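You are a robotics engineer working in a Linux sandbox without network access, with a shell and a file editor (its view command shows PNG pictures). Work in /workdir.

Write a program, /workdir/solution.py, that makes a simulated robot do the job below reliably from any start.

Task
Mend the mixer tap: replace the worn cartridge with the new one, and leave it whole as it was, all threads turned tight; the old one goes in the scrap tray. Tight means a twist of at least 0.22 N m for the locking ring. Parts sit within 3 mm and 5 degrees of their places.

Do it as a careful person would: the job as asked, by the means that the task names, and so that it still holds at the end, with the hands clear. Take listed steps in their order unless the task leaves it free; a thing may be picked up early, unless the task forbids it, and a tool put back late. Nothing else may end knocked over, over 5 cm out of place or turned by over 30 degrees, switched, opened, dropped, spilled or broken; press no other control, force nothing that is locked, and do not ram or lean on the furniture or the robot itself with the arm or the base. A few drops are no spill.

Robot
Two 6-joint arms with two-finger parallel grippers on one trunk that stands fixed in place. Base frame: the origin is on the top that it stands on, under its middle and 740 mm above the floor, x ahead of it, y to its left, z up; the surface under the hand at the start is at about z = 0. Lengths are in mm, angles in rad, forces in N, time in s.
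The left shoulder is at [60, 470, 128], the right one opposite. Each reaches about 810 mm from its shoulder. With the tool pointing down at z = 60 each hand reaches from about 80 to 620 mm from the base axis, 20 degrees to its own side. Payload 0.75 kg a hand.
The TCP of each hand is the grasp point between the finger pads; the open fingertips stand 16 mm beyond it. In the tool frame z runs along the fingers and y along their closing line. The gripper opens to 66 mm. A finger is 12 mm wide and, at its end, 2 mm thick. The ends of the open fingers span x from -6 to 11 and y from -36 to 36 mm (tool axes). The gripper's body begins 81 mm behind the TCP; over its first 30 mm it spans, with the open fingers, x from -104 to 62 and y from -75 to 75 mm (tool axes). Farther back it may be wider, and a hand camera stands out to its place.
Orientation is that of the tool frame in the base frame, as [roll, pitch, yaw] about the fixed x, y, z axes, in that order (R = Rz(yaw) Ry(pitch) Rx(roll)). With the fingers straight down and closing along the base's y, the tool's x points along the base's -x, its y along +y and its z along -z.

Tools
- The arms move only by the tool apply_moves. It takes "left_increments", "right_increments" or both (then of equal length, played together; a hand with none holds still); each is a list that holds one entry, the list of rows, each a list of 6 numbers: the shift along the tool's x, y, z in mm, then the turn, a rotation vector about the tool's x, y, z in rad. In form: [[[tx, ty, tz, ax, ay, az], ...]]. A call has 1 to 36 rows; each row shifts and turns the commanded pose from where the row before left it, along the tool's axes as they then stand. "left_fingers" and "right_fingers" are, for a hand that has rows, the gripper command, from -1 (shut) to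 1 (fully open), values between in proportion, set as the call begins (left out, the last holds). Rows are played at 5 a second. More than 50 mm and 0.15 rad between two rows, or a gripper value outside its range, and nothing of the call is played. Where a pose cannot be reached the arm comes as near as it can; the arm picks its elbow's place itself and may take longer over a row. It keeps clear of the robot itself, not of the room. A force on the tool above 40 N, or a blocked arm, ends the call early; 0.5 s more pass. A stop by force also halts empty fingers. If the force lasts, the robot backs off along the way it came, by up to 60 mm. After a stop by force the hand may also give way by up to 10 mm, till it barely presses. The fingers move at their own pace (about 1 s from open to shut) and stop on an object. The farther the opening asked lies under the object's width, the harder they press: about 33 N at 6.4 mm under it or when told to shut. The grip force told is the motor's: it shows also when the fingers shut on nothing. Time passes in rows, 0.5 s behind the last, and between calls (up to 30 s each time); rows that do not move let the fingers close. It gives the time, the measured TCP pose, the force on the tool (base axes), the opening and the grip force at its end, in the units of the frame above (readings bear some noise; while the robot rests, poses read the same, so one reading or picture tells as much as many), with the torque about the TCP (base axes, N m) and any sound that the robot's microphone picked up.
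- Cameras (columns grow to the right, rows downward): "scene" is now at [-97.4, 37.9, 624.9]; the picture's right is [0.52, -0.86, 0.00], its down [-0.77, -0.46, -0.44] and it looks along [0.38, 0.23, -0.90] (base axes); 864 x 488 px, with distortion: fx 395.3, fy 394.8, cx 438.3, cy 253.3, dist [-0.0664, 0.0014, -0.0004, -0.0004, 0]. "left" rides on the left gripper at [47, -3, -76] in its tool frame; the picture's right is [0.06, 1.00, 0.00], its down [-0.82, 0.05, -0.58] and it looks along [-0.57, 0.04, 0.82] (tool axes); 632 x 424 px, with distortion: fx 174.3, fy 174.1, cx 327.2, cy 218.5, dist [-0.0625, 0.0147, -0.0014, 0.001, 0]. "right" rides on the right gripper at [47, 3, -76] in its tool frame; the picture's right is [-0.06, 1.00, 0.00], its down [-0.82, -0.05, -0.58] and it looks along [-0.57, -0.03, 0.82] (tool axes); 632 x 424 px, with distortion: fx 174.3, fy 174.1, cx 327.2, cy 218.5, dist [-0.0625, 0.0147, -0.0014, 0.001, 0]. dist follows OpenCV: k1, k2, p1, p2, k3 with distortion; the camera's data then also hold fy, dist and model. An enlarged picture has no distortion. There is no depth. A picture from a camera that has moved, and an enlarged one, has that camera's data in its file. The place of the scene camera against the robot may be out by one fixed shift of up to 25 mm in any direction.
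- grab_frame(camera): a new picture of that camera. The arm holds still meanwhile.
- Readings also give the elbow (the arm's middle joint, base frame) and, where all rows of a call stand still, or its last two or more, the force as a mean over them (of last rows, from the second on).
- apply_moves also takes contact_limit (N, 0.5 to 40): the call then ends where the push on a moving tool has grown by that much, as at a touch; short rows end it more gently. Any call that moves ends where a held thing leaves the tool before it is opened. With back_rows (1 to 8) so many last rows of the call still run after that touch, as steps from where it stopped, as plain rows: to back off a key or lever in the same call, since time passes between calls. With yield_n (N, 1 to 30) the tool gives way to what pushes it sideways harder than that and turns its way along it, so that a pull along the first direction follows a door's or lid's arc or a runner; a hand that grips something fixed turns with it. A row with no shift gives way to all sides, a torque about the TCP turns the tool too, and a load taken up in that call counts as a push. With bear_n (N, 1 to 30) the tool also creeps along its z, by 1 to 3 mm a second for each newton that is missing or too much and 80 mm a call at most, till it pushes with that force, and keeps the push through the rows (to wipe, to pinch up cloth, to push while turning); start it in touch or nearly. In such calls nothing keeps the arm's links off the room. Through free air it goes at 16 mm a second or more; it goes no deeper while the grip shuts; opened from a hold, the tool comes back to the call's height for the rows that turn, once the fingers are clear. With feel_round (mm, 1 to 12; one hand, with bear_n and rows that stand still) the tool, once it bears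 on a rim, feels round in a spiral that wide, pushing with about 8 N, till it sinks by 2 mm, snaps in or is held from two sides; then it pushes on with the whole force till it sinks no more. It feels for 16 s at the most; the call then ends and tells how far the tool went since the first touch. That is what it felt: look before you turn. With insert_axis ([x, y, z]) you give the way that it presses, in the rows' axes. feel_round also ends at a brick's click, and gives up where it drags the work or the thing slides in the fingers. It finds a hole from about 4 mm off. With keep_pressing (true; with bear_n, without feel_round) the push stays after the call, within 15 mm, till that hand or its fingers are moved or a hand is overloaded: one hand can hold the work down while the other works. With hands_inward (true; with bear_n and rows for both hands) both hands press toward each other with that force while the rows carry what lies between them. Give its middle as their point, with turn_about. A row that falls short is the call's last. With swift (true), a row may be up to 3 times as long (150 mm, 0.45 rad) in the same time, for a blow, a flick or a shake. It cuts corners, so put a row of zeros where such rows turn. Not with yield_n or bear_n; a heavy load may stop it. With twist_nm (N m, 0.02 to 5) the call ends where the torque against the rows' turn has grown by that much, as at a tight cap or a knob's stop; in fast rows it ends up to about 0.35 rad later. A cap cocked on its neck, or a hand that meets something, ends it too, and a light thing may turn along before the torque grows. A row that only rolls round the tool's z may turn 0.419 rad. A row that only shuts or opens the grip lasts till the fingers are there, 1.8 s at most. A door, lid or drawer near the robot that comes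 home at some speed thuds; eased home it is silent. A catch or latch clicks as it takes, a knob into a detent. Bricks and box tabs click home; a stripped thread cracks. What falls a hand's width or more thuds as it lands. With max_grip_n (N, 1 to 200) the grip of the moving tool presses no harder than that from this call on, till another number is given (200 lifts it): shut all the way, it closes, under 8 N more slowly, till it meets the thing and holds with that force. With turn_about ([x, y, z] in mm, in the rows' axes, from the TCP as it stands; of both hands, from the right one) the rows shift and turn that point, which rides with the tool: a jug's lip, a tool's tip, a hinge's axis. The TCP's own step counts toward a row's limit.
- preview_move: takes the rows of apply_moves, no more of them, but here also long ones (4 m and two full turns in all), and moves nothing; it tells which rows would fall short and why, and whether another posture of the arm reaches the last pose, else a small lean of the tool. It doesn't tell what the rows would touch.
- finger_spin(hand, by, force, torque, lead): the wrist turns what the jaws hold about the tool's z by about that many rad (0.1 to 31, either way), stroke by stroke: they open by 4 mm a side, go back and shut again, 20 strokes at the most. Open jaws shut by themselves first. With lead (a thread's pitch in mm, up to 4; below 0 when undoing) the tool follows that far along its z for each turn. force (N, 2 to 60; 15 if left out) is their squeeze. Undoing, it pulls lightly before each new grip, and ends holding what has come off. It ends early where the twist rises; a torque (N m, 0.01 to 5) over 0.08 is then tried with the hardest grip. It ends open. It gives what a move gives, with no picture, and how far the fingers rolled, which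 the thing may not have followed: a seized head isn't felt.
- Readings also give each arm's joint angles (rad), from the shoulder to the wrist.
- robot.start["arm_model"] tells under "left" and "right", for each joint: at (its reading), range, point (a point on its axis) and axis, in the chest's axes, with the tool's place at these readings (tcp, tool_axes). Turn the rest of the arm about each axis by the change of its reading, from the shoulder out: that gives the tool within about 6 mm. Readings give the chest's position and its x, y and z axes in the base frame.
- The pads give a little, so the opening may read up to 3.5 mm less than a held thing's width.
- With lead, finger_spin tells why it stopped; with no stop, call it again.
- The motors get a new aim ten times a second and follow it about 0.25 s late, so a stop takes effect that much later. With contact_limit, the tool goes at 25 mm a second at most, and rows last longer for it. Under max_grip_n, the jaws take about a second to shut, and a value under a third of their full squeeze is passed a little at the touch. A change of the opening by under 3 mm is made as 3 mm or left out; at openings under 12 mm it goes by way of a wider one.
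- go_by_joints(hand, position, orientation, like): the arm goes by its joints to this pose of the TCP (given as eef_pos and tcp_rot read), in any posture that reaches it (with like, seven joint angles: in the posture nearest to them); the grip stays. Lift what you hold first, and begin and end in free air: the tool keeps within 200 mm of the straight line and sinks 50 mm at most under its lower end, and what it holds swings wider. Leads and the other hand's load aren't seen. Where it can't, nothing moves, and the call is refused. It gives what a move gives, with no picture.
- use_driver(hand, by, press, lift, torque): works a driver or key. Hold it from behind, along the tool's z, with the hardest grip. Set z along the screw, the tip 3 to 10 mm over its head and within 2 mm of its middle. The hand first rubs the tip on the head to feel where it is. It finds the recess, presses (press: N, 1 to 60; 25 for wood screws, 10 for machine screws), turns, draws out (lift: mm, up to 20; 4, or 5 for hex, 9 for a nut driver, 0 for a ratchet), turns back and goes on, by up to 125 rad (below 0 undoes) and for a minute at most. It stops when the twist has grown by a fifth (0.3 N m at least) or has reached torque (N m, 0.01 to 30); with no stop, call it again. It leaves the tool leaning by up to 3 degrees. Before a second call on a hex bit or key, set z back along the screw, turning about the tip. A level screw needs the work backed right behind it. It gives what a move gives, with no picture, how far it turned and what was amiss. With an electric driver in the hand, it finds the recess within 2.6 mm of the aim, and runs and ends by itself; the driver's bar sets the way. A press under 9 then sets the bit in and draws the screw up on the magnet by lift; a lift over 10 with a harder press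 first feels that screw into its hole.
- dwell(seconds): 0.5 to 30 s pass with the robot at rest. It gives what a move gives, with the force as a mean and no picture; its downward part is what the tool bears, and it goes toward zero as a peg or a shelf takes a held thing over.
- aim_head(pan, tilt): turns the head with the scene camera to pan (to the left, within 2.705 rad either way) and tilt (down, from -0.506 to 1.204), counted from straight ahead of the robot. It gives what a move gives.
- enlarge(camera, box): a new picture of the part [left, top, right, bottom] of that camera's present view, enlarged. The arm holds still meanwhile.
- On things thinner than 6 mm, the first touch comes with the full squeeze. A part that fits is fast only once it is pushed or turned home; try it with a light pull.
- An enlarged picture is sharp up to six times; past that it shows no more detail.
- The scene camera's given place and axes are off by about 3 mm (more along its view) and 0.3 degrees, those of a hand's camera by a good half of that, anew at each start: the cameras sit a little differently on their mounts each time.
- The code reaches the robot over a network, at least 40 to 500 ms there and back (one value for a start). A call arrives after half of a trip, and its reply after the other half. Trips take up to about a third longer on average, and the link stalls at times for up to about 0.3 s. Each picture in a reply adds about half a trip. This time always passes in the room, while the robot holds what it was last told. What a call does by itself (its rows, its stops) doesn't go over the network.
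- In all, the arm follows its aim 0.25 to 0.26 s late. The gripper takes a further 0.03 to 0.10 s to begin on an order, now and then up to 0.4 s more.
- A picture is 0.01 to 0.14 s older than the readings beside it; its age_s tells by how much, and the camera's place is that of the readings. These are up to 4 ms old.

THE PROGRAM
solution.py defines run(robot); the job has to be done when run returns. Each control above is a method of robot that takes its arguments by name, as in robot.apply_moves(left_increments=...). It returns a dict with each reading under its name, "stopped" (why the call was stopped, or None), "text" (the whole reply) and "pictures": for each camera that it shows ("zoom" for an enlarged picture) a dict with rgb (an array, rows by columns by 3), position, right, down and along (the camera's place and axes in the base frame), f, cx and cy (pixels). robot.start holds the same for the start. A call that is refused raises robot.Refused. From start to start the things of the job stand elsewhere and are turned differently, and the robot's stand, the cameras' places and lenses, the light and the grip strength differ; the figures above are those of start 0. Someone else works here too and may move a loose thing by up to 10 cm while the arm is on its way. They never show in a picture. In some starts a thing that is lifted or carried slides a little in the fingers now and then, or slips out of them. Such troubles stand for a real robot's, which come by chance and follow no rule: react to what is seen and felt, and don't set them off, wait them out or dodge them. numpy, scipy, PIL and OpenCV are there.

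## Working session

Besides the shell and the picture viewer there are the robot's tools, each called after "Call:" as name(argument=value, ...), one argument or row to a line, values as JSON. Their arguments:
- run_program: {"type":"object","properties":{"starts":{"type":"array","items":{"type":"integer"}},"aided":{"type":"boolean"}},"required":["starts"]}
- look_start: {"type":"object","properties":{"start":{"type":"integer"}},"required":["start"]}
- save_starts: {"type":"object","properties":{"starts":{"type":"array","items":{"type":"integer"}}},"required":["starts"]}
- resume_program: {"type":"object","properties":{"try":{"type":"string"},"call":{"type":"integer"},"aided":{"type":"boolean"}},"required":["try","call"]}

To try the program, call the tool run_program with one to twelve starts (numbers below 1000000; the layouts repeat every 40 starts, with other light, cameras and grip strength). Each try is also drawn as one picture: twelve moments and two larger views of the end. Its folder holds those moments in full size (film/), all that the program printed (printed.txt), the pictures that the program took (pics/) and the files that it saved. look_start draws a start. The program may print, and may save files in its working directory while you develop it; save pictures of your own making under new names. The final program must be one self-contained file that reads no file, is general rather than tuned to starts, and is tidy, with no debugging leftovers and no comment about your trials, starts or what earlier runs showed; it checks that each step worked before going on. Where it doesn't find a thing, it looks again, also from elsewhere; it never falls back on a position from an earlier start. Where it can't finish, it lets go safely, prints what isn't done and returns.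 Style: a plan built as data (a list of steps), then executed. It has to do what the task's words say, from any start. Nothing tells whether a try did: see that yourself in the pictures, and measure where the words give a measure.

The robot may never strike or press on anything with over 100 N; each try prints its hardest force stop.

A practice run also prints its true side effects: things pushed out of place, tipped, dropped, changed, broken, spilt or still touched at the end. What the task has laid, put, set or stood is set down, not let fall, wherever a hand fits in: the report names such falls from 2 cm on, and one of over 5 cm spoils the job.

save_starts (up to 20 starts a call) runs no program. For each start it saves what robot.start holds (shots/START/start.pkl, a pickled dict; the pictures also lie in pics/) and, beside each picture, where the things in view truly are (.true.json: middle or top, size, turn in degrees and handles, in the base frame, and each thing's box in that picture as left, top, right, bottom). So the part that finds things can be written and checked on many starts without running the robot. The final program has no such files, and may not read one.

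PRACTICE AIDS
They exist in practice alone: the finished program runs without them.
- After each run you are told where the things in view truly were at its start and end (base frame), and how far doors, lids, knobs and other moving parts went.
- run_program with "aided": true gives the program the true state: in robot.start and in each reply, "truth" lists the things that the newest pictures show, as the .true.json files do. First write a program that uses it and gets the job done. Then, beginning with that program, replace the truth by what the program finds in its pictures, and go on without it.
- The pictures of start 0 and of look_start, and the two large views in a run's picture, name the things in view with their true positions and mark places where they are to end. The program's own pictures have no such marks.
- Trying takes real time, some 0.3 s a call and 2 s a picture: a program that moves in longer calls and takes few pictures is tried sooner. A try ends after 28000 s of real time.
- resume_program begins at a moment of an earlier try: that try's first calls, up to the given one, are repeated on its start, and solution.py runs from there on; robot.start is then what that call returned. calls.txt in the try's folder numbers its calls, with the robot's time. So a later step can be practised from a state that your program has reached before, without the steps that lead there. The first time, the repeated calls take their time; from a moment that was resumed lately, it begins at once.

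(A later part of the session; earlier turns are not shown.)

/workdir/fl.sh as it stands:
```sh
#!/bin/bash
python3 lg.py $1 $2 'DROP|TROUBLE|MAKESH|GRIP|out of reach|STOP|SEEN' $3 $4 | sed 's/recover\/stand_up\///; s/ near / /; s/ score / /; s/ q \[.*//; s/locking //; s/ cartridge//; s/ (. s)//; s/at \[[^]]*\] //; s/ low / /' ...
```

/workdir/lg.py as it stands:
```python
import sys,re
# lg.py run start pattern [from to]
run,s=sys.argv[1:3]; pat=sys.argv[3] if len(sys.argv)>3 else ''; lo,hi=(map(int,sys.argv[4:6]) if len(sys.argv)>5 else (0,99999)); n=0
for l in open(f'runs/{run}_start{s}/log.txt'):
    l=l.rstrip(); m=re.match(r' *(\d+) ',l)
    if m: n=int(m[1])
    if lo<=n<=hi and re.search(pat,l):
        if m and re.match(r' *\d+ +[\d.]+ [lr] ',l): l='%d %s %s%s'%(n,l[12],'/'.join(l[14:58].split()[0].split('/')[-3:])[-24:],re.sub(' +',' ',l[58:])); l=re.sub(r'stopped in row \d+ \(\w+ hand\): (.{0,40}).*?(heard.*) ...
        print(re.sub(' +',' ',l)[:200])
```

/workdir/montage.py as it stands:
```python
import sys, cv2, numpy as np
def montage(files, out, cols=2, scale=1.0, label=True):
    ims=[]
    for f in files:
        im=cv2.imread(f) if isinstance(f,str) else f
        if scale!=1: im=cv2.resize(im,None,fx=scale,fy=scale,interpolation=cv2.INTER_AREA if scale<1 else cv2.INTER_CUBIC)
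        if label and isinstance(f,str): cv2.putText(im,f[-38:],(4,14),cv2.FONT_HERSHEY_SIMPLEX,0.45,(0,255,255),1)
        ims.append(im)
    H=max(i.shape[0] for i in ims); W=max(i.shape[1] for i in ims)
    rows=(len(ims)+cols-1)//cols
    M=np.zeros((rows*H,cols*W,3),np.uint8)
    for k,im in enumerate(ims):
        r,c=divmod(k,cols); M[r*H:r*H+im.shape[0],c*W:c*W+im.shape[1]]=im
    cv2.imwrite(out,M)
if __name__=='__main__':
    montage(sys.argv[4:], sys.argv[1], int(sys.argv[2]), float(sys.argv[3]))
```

View /workdir/runs/043_start263/film.png

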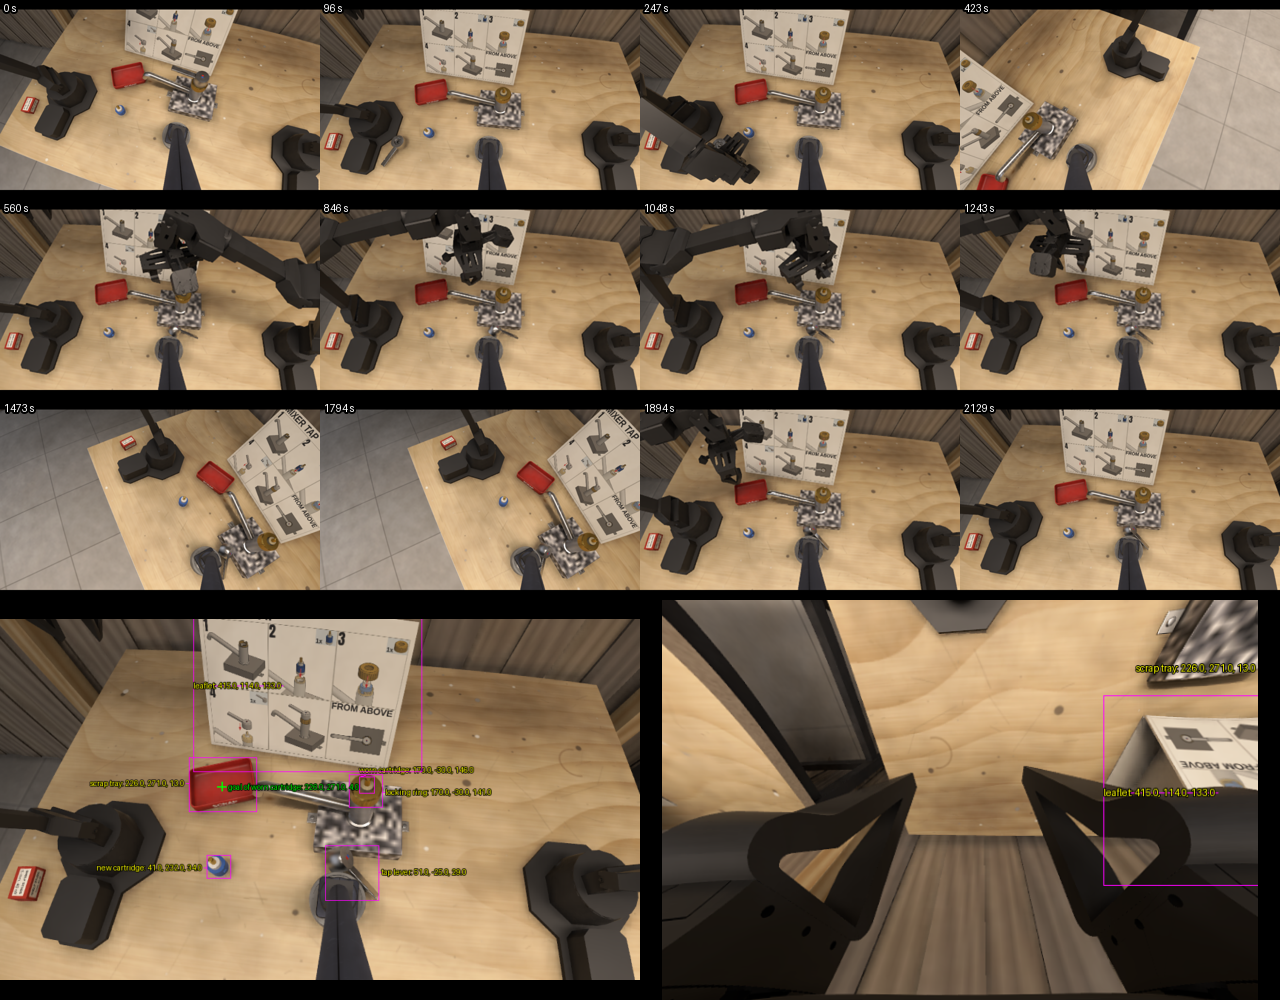

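View /workdir/runs/043_start266/film.png

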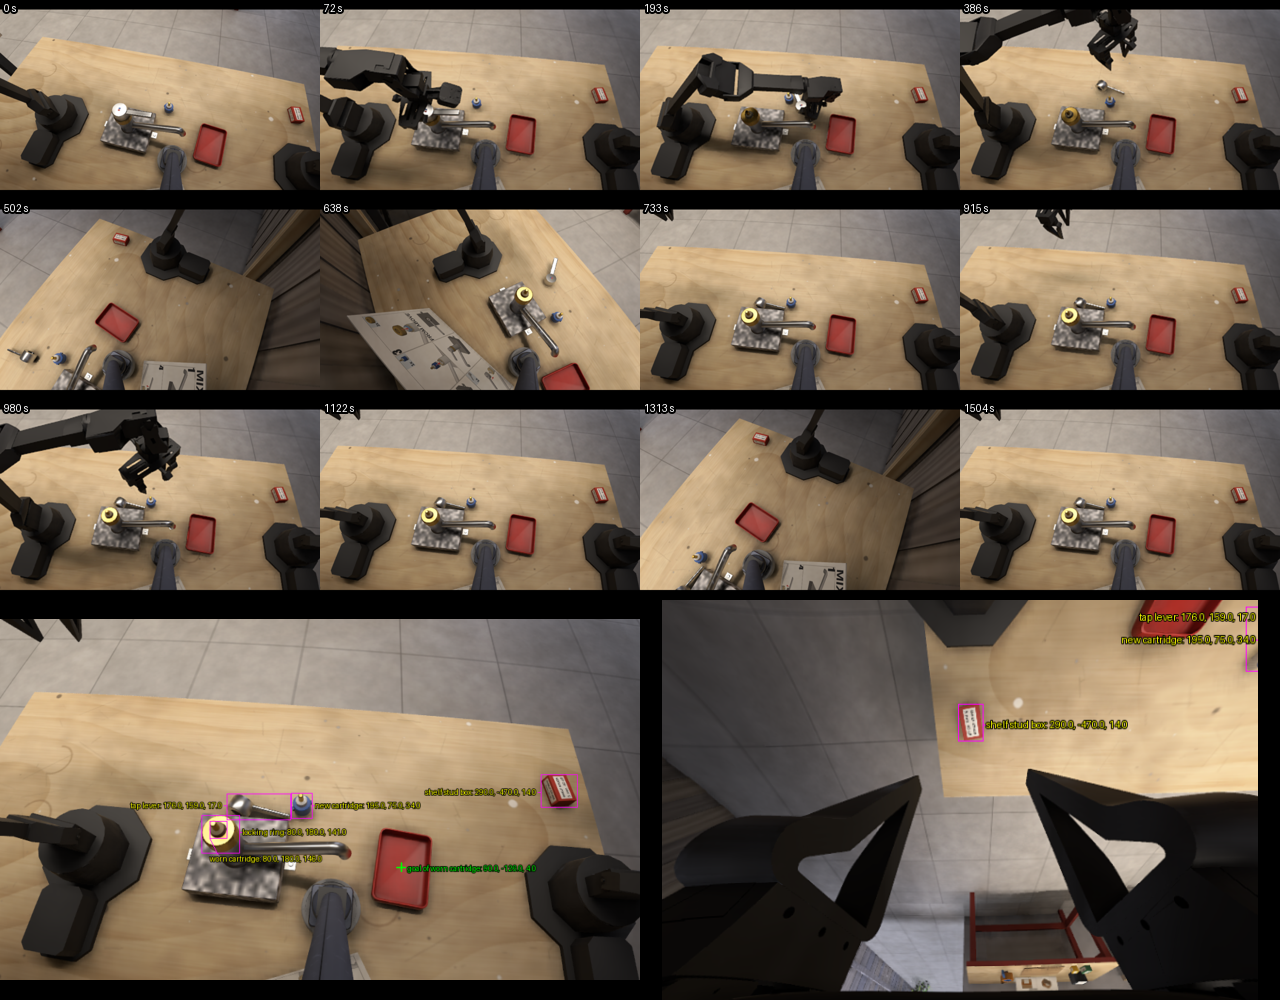

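```bash
cd /workdir; cat off.py; cat mc5.py; ./fl.sh 043 262 | grep -v 'NO GRIP\|more' | head -120
```

```text
"""offline helpers: loads the program's parts into this namespace"""
import glob,json,pickle,sys,os
for _f in sorted(glob.glob('/workdir/src/[1-8]*.py')): exec(compile(open(_f).read(),_f,'exec'))
from scipy.optimize import least_squares
from plot import panel,save
from montage import montage
np.set_printoptions(precision=2, suppress=True, linewidth=190)
def load(path):
    path=path.replace('.png','').replace('.json',''); d=json.load(open(path+'.json')); d['rgb']=cv2.imread(path+'.png')[:,:,::-1].copy(); return d
def recs(run):
    out=[]; f=open(f'/workdir/runs/{run}/rec.pkl','rb')
    while True:
        try: out.append(pickle.load(f))
        except (EOFError,pickle.UnpicklingError): return out
class Stub:
    def __init__(s,start): s.start=start
def shot(s): return pickle.load(open(f'/workdir/shots/{s}/start.pkl','rb'))
def things(s): return {t['name']:t for c in ('scene','left','right') for t in json.load(open(f'/workdir/shots/{s}/pics/000_{c}.true.json'))['things']}
def draw(view,sets,box=None,scale=1.5,gamma=0.7,text=''):
    x0,y0,x1,y1=box or (0,0,*view.size); c=cv2.resize(view.rgb[y0:y1,x0:x1,::-1],None,fx=scale,fy=scale,interpolation=cv2.INTER_CUBIC); c=np.clip(255*(c/255.)**gamma,0,255).astype(np.uint8)
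    for uv,col in zip(sets,[(0,255,0),(0,0,255),(255,0,255),(255,255,0),(0,255,255)]*5):
        for u,v in (np.reshape(uv,(-1,2))-[x0,y0]+.5)*scale-.5:
            if 0<=u<c.shape[1] and 0<=v<c.shape[0]: cv2.circle(c,(int(round(u)),int(round(v))),1,col,-1)
    cv2.putText(c,text,(4,16),0,0.5,(0,255,255),1)
    return c
def views(run):
    V=pickle.load(open(f'/workdir/runs/{run}/views.pkl','rb')); files=sorted((f for f in glob.glob(f'/workdir/runs/{run}/pics/*.png') if not os.path.basename(f).startswith('000')),key=lambda f:int(os.path.basename(f).split('_')[0]))
    R=[(n,r) for n,(name,kw,r,who) in enumerate(recs(run)) if name in('grab_frame','enlarge')]
    assert len(R)==len(files),(len(R),len(files)); byn={n:f for (n,r),f in zip(R,files)}
    for v in V:
        v['file']=byn[v['n']]; v['run']=run
    return V
def as_view_old(v):
    view=View(load(v['file']),v['pose']); view.angles=v['angles']; return view
class _H: pass
def as_view(v):
    view=View(load(v['file']),v['pose']); view.angles=v['angles']; wood=v['wood'] if 'wood' in v else v['woods'][v['side']]
    view.colours=Colours(view.rgb,wood); view.n=v['n']
    if v['side']!='scene':
        h=_H(); h.width=v['width']; h.mount=v['mount']; view.covered=finger_mask(view,h)
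    return view
def overlay(view,part,pose,size=400,text=''):
    m=Match(view,part); uv=[view.pixels(placed(pose,m._visible(pose,e)[0])) for e in (m._round_edges(pose),part.corners)]; c=view.pixels(part.bounds(pose,8)); lo=np.clip(c.min(0)-15,0,view.size-20).astype(int); hi=np.clip(c.max(0)+15,lo+20,view.size).astype(int)
    return draw(view,uv,(*lo,*hi),size/(hi-lo).max(),text=text)
PARTS={p.name:p for p in (LEVER,RING,WORN,NEW)}
def job_of(run, upto=10**6, side=None):
    """rebuilds a Job from a recorded run (true chains uncorrected)"""
    R=recs(run); V=views(run); start=dict(R[0][2]); 
    for c in start['pictures']: start['pictures'][c]['rgb']=cv2.imread(f'/workdir/runs/{run}/pics/000_{c}.png')[:,:,::-1] if os.path.exists(f'/workdir/runs/{run}/pics/000_{c}.png') else np.zeros((424,632,3),np.uint8)
    job=Job(Stub(start)); V=[v for v in V if v['n']<=upto]; last=V[-1]; job.tap=last['tap']; job.places={PARTS[k]:v for k,v in last['places'].items()}
    ov=[v for v in V if v['side']=='scene' and v['who'].startswith('calibrate')]; later=[v for v in views(run) if v['side']=='scene' and v['n']>ov[-1]['n']]
    shift=later[0]['pose'][:3,3]-load(later[0]['file'])['position'] if later else np.zeros(3); ov=[as_view(v) for v in ov][::-1]
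    for view in ov: view.pose=frame(shift)@view.pose
    job.table=Table(ov,job.tap,job.hands)
    for h in job.hands: h.hurdle=job.table.hurdle
    job.hand=job.hands[[v for v in V if v['side']!='scene'][0]['side']=='right']
    return job
def photos(*runs):
    """(run, part, truth, whole view record, zoom view record) of fallen parts"""
    import re,ast
    out=[]
    for d in sorted(d for r in runs for d in glob.glob(f'/workdir/runs/{r}_*')):
        run=os.path.basename(d); V={v['n']:v for v in views(run)}; truth=None
        for l in open(d+'/log.txt'):
            if l.startswith('TRUE'): truth=ast.literal_eval(l[5:])
            m=re.match(r'PHOTO (.*) (\d+)$',l)
            if m and int(m[2])+1 in V: out.append((run,PARTS[m[1]],truth,V[int(m[2])],V[int(m[2])+1]))
    return out
from mc import *
import collections
def work2(run):
    job=job_of(run,40); job.places={}; out=[]
    for o in pickle.load(open('mc.pkl','rb')):
        if o[0]!=run: continue
        part=PARTS[o[1]]; pose=o[6]; res='none'; t=time.time()
        for h in (job.hand,job.hand.other):
            if h.distance(pose[:3,3])>=590: continue
            if pose[2,2]>0.97 and next(job.grips(h,part,pose),None) is not None: res='straight'; break
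            g=job.fallen_grip(h,part,pose,part.pinches) or job.fallen_grip(h,part,pose,part.makeshifts)
            if g: res=('pinch%d' if g[1] in part.pinches else 'make%d')%g[1].width; break
        out.append((*o[:6],res,o[6],time.time()-t))
    return out
if __name__=='__main__':
    with mp.Pool(2) as p: out=sum(p.map(work2,RUNS,1),[])
    pickle.dump(out,open('mc5.pkl','wb'))
    for key in sorted({(o[1],o[2]) for o in out}): print(key,sorted(collections.Counter(o[6] for o in out if (o[1],o[2])==key).items()))
    print(sorted(collections.Counter((o[5],o[6]=='none') for o in out).items()), max(o[8] for o in out))
DROP lever [100.59 18.14 187.1 ] tilt 0.09997318653095487
 58 TROUBLE remove/put_aside/feel_hold: the lever slipped out
 79 SEEN3 left lever [400. 68. 18.] 0.35 tilt 88 -3.8 err [233. 112. 24.] TRUE [137. -56. 16.] 174 (10 s)
 86 SEEN3 left lever [367. 64. 58.] 0.27 tilt 6 39.8 err [231. 91. 52.] TRUE [137. -56. 16.] 174
 97 SEEN3 left lever [167. -34. 18.] 0.66 tilt 179 0.1 err [-1. 2. 3.] TRUE [137. -56. 16.] 174
 99 GRIP slant 1 side 0 swing 180 lean 180 height 22.7
 102 SEEN4 left lever [146. -46. 18.] 0.69 tilt 176 1.3 err [0. 1. 2.] TRUE [137. -56. 16.] 174
 134 GRIP? slant 40 side 0 swing 140 lean 90 height 25.6
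 172 SEEN3 left lever [463. 316. 18.] 0.64 tilt 177 -3.0 err [ 2. -1. 2.] TRUE [475. 332. 16.] 174
 172 GRIP slant 38 side 0 swing 140 lean 90 height 26.6
 174 SEEN4 left lever [479. 344. 18.] 0.59 tilt 178 -0.9 err [2. 3. 3.] TRUE [475. 332. 16.] 174
 198 GRIP? slant 40 side 0 swing 140 lean 90 height 25.6
 243 SEEN3 left lever [361. 486. 18.] 0.61 tilt 179 -0.1 err [ 2. -2. 4.] TRUE [385. 463. 16.] 174
 243 GRIP slant 39 side 0 swing 140 lean 90 height 25.1
 245 SEEN4 left lever [377. 469. 18.] 0.61 tilt 175 -0.1 err [2. 2. 4.] TRUE [385. 463. 16.] 174
 271 GRIP? slant 40 side 0 swing 140 lean 90 height 25.6
 320 SEEN3 left lever [ 16. 170. 18.] 0.69 tilt 178 4.4 err [-3. 4. 8.] TRUE [ 42. 139. 16.] 174
 322 GRIP slant 38 side 0 swing 140 lean 90 height 24.4
 325 SEEN4 left lever [ 31. 154. 18.] 0.71 tilt 178 -2.4 err [1. 0. 1.] TRUE [ 42. 139. 16.] 174
 354 GRIP? slant 40 side 0 swing 140 lean 90 height 25.6
 399 SEEN3 left lever [497. 369. 18.] 0.61 tilt 177 3.8 err [ 2. -1. 5.] TRUE [508. 349. 16.] 174
 399 GRIP slant 39 side 3 swing 140 lean 90 height 19.5
 401 SEEN4 left lever [499. 355. 18.] 0.60 tilt 179 2.2 err [ 2. -0. 5.] TRUE [508. 349. 16.] 174
 426 GRIP? slant 40 side 0 swing 140 lean 90 height 25.6
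 471 SEEN3 left lever [361. 481. 18.] 0.64 tilt 176 3.0 err [ 1. -1. 4.] TRUE [384. 459. 16.] 174
 471 GRIP slant 39 side 4 swing 140 lean 90 height 17.6
 473 SEEN4 left lever [376. 467. 18.] 0.65 tilt 176 3.1 err [2. 2. 4.] TRUE [384. 459. 16.] 174
 503 GRIP? slant 40 side 0 swing 140 lean 90 height 21.6
 555 SEEN3 left lever [162. 49. 18.] 0.64 tilt 178 3.6 err [ 3. -0. 5.] TRUE [121. 58. 16.] 174
 557 GRIP slant 39 side 2 swing 140 lean 90 height 20.8
 560 SEEN4 left lever [136. 54. 18.] 0.61 tilt 174 3.4 err [-0. -2. 4.] TRUE [121. 58. 16.] 174
 588 GRIP? slant 40 side 0 swing 140 lean 90 height 25.6
 617 TROUBLE remove/stand_up: the lever does not stay on its foot
 619 TROUBLE free_hands/move: the left arm cannot reach there
 636 SEEN3 left lever [502. 389. 18.] 0.62 tilt 176 2.5 err [ 2. -1. 4.] TRUE [489. 333. 16.] 174
 636 GRIP slant 38 side 3 swing 140 lean 90 height 18.7
 638 SEEN4 left lever [489. 345. 18.] 0.62 tilt 179 -1.3 err [2. 3. 3.] TRUE [489. 333. 16.] 174
 666 GRIP? slant 40 side 0 swing 140 lean 90 height 25.6
 715 SEEN3 left lever [ 16. 170. 18.] 0.68 tilt 179 3.5 err [-3. 4. 7.] TRUE [ 45. 143. 16.] 174
 717 GRIP slant 40 side 1 swing 140 lean 90 height 19.7
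 720 SEEN4 left lever [ 34. 157. 18.] 0.66 tilt 179 1.1 err [3. 1. 4.] TRUE [ 45. 143. 16.] 174
 753 GRIP? slant 40 side 0 swing 140 lean 90 height 25.6
 795 SEEN3 left lever [497. 379. 18.] 0.61 tilt 178 0.7 err [0. 0. 3.] TRUE [509. 346. 16.] 174
 795 GRIP slant 40 side 2 swing 140 lean 90 height 21.3
 797 SEEN4 left lever [499. 353. 18.] 0.60 tilt 178 2.4 err [2. 3. 5.] TRUE [509. 346. 16.] 174
 825 GRIP? slant 40 side 0 swing 140 lean 90 height 25.6
 874 SEEN3 left lever [172. 54. 18.] 0.66 tilt 179 4.1 err [-4. -5. 7.] TRUE [187. 78. 16.] 174
 876 GRIP slant 40 side 1 swing 140 lean 90 height 23.2
 880 SEEN4 left lever [175. 63. 18.] 0.69 tilt 175 0.8 err [1. 1. 2.] TRUE [187. 78. 16.] 174
 909 GRIP? slant 40 side 0 swing 140 lean 90 height 25.6
 957 SEEN3 left lever [449. 355. 18.] 0.59 tilt 178 -0.8 err [ 2. -0. 1.] TRUE [495. 336. 16.] 174
 957 GRIP slant 40 side 2 swing 140 lean 90 height 21.5
 959 SEEN4 left lever [491. 347. 18.] 0.60 tilt 178 0.4 err [0. 2. 3.] TRUE [495. 336. 16.] 174
 984 GRIP? slant 40 side 0 swing 140 lean 90 height 25.6
1029 SEEN3 left lever [361. 481. 18.] 0.64 tilt 176 2.2 err [ 2. -1. 3.] TRUE [383. 460. 16.] 174
1029 GRIP slant 39 side 4 swing 140 lean 90 height 16.8
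1031 SEEN4 left lever [376. 469. 18.] 0.61 tilt 177 -0.5 err [3. 2. 4.] TRUE [383. 460. 16.] 174
1064 GRIP? slant 40 side 0 swing 140 lean 90 height 25.6
1117 SEEN3 left lever [ 16. 175. 18.] 0.71 tilt 179 2.4 err [-3. 5. 6.] TRUE [ 47. 143. 16.] 174
1119 GRIP slant 41 side 1 swing 140 lean 90 height 19.8
1122 SEEN4 left lever [ 35. 157. 18.] 0.69 tilt 179 -4.1 err [1. 0. 0.] TRUE [ 47. 143. 16.] 174
1152 GRIP? slant 31 side 8 swing 60 lean 18 height 6.2
1174 TROUBLE remove/stand_up: the lever does not stay on its foot
1176 TROUBLE free_hands/move: the left arm cannot reach there
1193 SEEN3 left lever [434. 355. 18.] 0.43 tilt 98 -0.9 err [ 4. -0. 1.] TRUE [435. 392. 17.] 90
1193 GRIP slant 38 side 5 swing 60 lean 18 height 7.4
1195 SEEN4 left lever [443. 379. 18.] 0.34 tilt 91 5.0 err [-1. -1. 5.] TRUE [435. 392. 17.] 90
1203 SEEN3 left lever [487. 389. 18.] 0.44 tilt 93 2.7 err [ 4. -1. 5.] TRUE [435. 392. 17.] 90
1203 GRIP slant 34 side 7 swing 60 lean 18 height 4.7
1205 SEEN4 left lever [443. 378. 18.] 0.38 tilt 90 3.0 err [4. 2. 4.] TRUE [435. 392. 17.] 90
1273 SEEN3 left lever [347. 583. 18.] 0.62 tilt 5 -0.1 err [ 3. -4. -2.] TRUE [324. 581. 23.] 0
DROP lever [ 79.49 149.5 175.57] tilt 0.1152746153121477
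1301 TROUBLE fit_lever/bring_over/feel_hold: the lever slipped out
1326 SEEN3 left lever [211. -39. 18.] 0.72 tilt 174 3.4 err [-0. 2. 4.] TRUE [213. -67. 16.] 174
1331 GRIP slant 43 side 5 swing 140 lean 90 height 10.7
1335 SEEN4 left lever [209. -52. 18.] 0.64 tilt 177 -2.5 err [ 1. 3. -1.] TRUE [213. -67. 16.] 174
1354 TROUBLE fit_lever/bring_over/fetch/stand_up/turn_over/move/follow/feel_hold: the lever slipped out
1379 SEEN3 left lever [211. -43. 18.] 0.63 tilt 177 4.1 err [ 1. -3. 8.] TRUE [218. -72. 16.] 174
1384 GRIP slant 43 side 0 swing 140 lean 90 height 20.5
1388 SEEN4 left lever [213. -64. 18.] 0.70 tilt 174 -0.7 err [1. 1. 0.] TRUE [218. -72. 16.] 174
1422 GRIP? slant 46 side 0 swing 134 lean 90 height 21.1
1425 TROUBLE fit_lever/bring_over/fetch/stand_up/turn_over/put_aside/carry/travel/follow/feel_hold: the lever slipped out
1443 SEEN3 left lever [400. 68. 18.] 0.33 tilt 85 3.4 err [226. 18. 4.] TRUE [140. 31. 17.] 90
1450 SEEN3 left lever [367. 64. 58.] 0.31 tilt 4 40.5 err [230. 5. 45.] TRUE [140. 31. 17.] 90
1461 SEEN3 left lever [167. 10. 18.] 0.49 tilt 90 -0.4 err [-0. 3. 1.] TRUE [140. 31. 17.] 90
1463 GRIP slant 31 side 6 swing 60 lean 18 height 4.1
1467 SEEN4 left lever [152. 30. 18.] 0.41 tilt 90 1.8 err [ 1. -4. 2.] TRUE [140. 31. 17.] 90
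1538 SEEN3 left lever [483. 345. 18.] 0.60 tilt 3 -1.1 err [ 1. -1. 0.] TRUE [476. 325. 23.] 0 (10 s)
DROP lever [ 74.24 163.45 229.05] tilt 0.31899727019073176
1568 TROUBLE fit_lever/bring_over/feel_hold: the lever slipped out
1590 SEEN3 left lever [162. -43. 18.] 0.65 tilt 179 0.4 err [-0. 1. 4.] TRUE [127. -56. 16.] 174
1592 GRIP slant 1 side 0 swing 180 lean 180 height 23.5
1595 SEEN4 left lever [138. -50. 18.] 0.66 tilt 179 -0.9 err [ 1. -0. 2.] TRUE [127. -56. 16.] 174
1631 GRIP? slant 46 side 0 swing 134 lean 90 height 15.5
1670 SEEN3 left lever [497. 384. 18.] 0.67 tilt 177 1.3 err [ 1. -1. 2.] TRUE [469. 332. 16.] 174 (10 s)
1670 GRIP slant 38 side 2 swing 140 lean 90 height 18.9
1672 SEEN4 left lever [473. 343. 18.] 0.63 tilt 178 -2.8 err [4. 0. 2.] TRUE [469. 332. 16.] 174 (10 s)
1697 GRIP? slant 40 side 0 swing 140 lean 90 height 25.6
1742 SEEN3 left lever [376. 500. 18.] 0.61 tilt 177 5.2 err [ 2. -1. 6.] TRUE [398. 480. 16.] 174
1742 GRIP slant 40 side 3 swing 140 lean 90 height 19.5
1744 SEEN4 left lever [388. 483. 18.] 0.61 tilt 179 0.2 err [2. 1. 3.] TRUE [398. 480. 16.] 174
1769 GRIP? slant 40 side 0 swing 140 lean 90 height 25.6
1813 SEEN3 left lever [497. 340. 18.] 0.58 tilt 177 2.4 err [ 2. -0. 4.] TRUE [496. 294. 16.] 174 (10 s)
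1813 GRIP slant 42 side 2 swing 140 lean 90 height 18.5
1815 SEEN4 left lever [493. 305. 18.] 0.56 tilt 176 -1.7 err [0. 1. 2.] TRUE [496. 294. 16.] 174
1848 GRIP? slant 40 side 0 swing 140 lean 90 height 25.6
1897 SEEN3 left lever [ 16. 175. 18.] 0.71 tilt 178 3.5 err [-2. 5. 6.] TRUE [ 42. 138. 16.] 174
1899 GRIP slant 41 side 2 swing 140 lean 90 height 22.0
1902 SEEN4 left lever [ 33. 154. 18.] 0.71 tilt 177 2.0 err [4. 0. 3.] TRUE [ 42. 138. 16.] 174
1929 GRIP? slant 32 side 11 swing 60 lean 18 height 4.5
1972 SEEN3 left lever [458. 384. 18.] 0.26 tilt 87 -2.3 err [-69. 26. -1.] TRUE [526. 383. 17.] 90
1979 SEEN3 left lever [512. 408. 18.] 0.39 tilt 90 -2.2 err [ 1. -0. -2.] TRUE [526. 383. 17.] 90
1979 GRIP slant 31 side 5 swing 60 lean 18 height 8.0
1981 SEEN4 left lever [516. 389. 18.] 0.39 tilt 89 -0.6 err [ 1. -2. -0.] TRUE [526. 383. 17.] 90
2068 SEEN3 left lever [ -3. 165. 18.] 0.68 tilt 3 -2.3 err [ 2. 2. -3.] TRUE [-10. 139. 23.] 0
```

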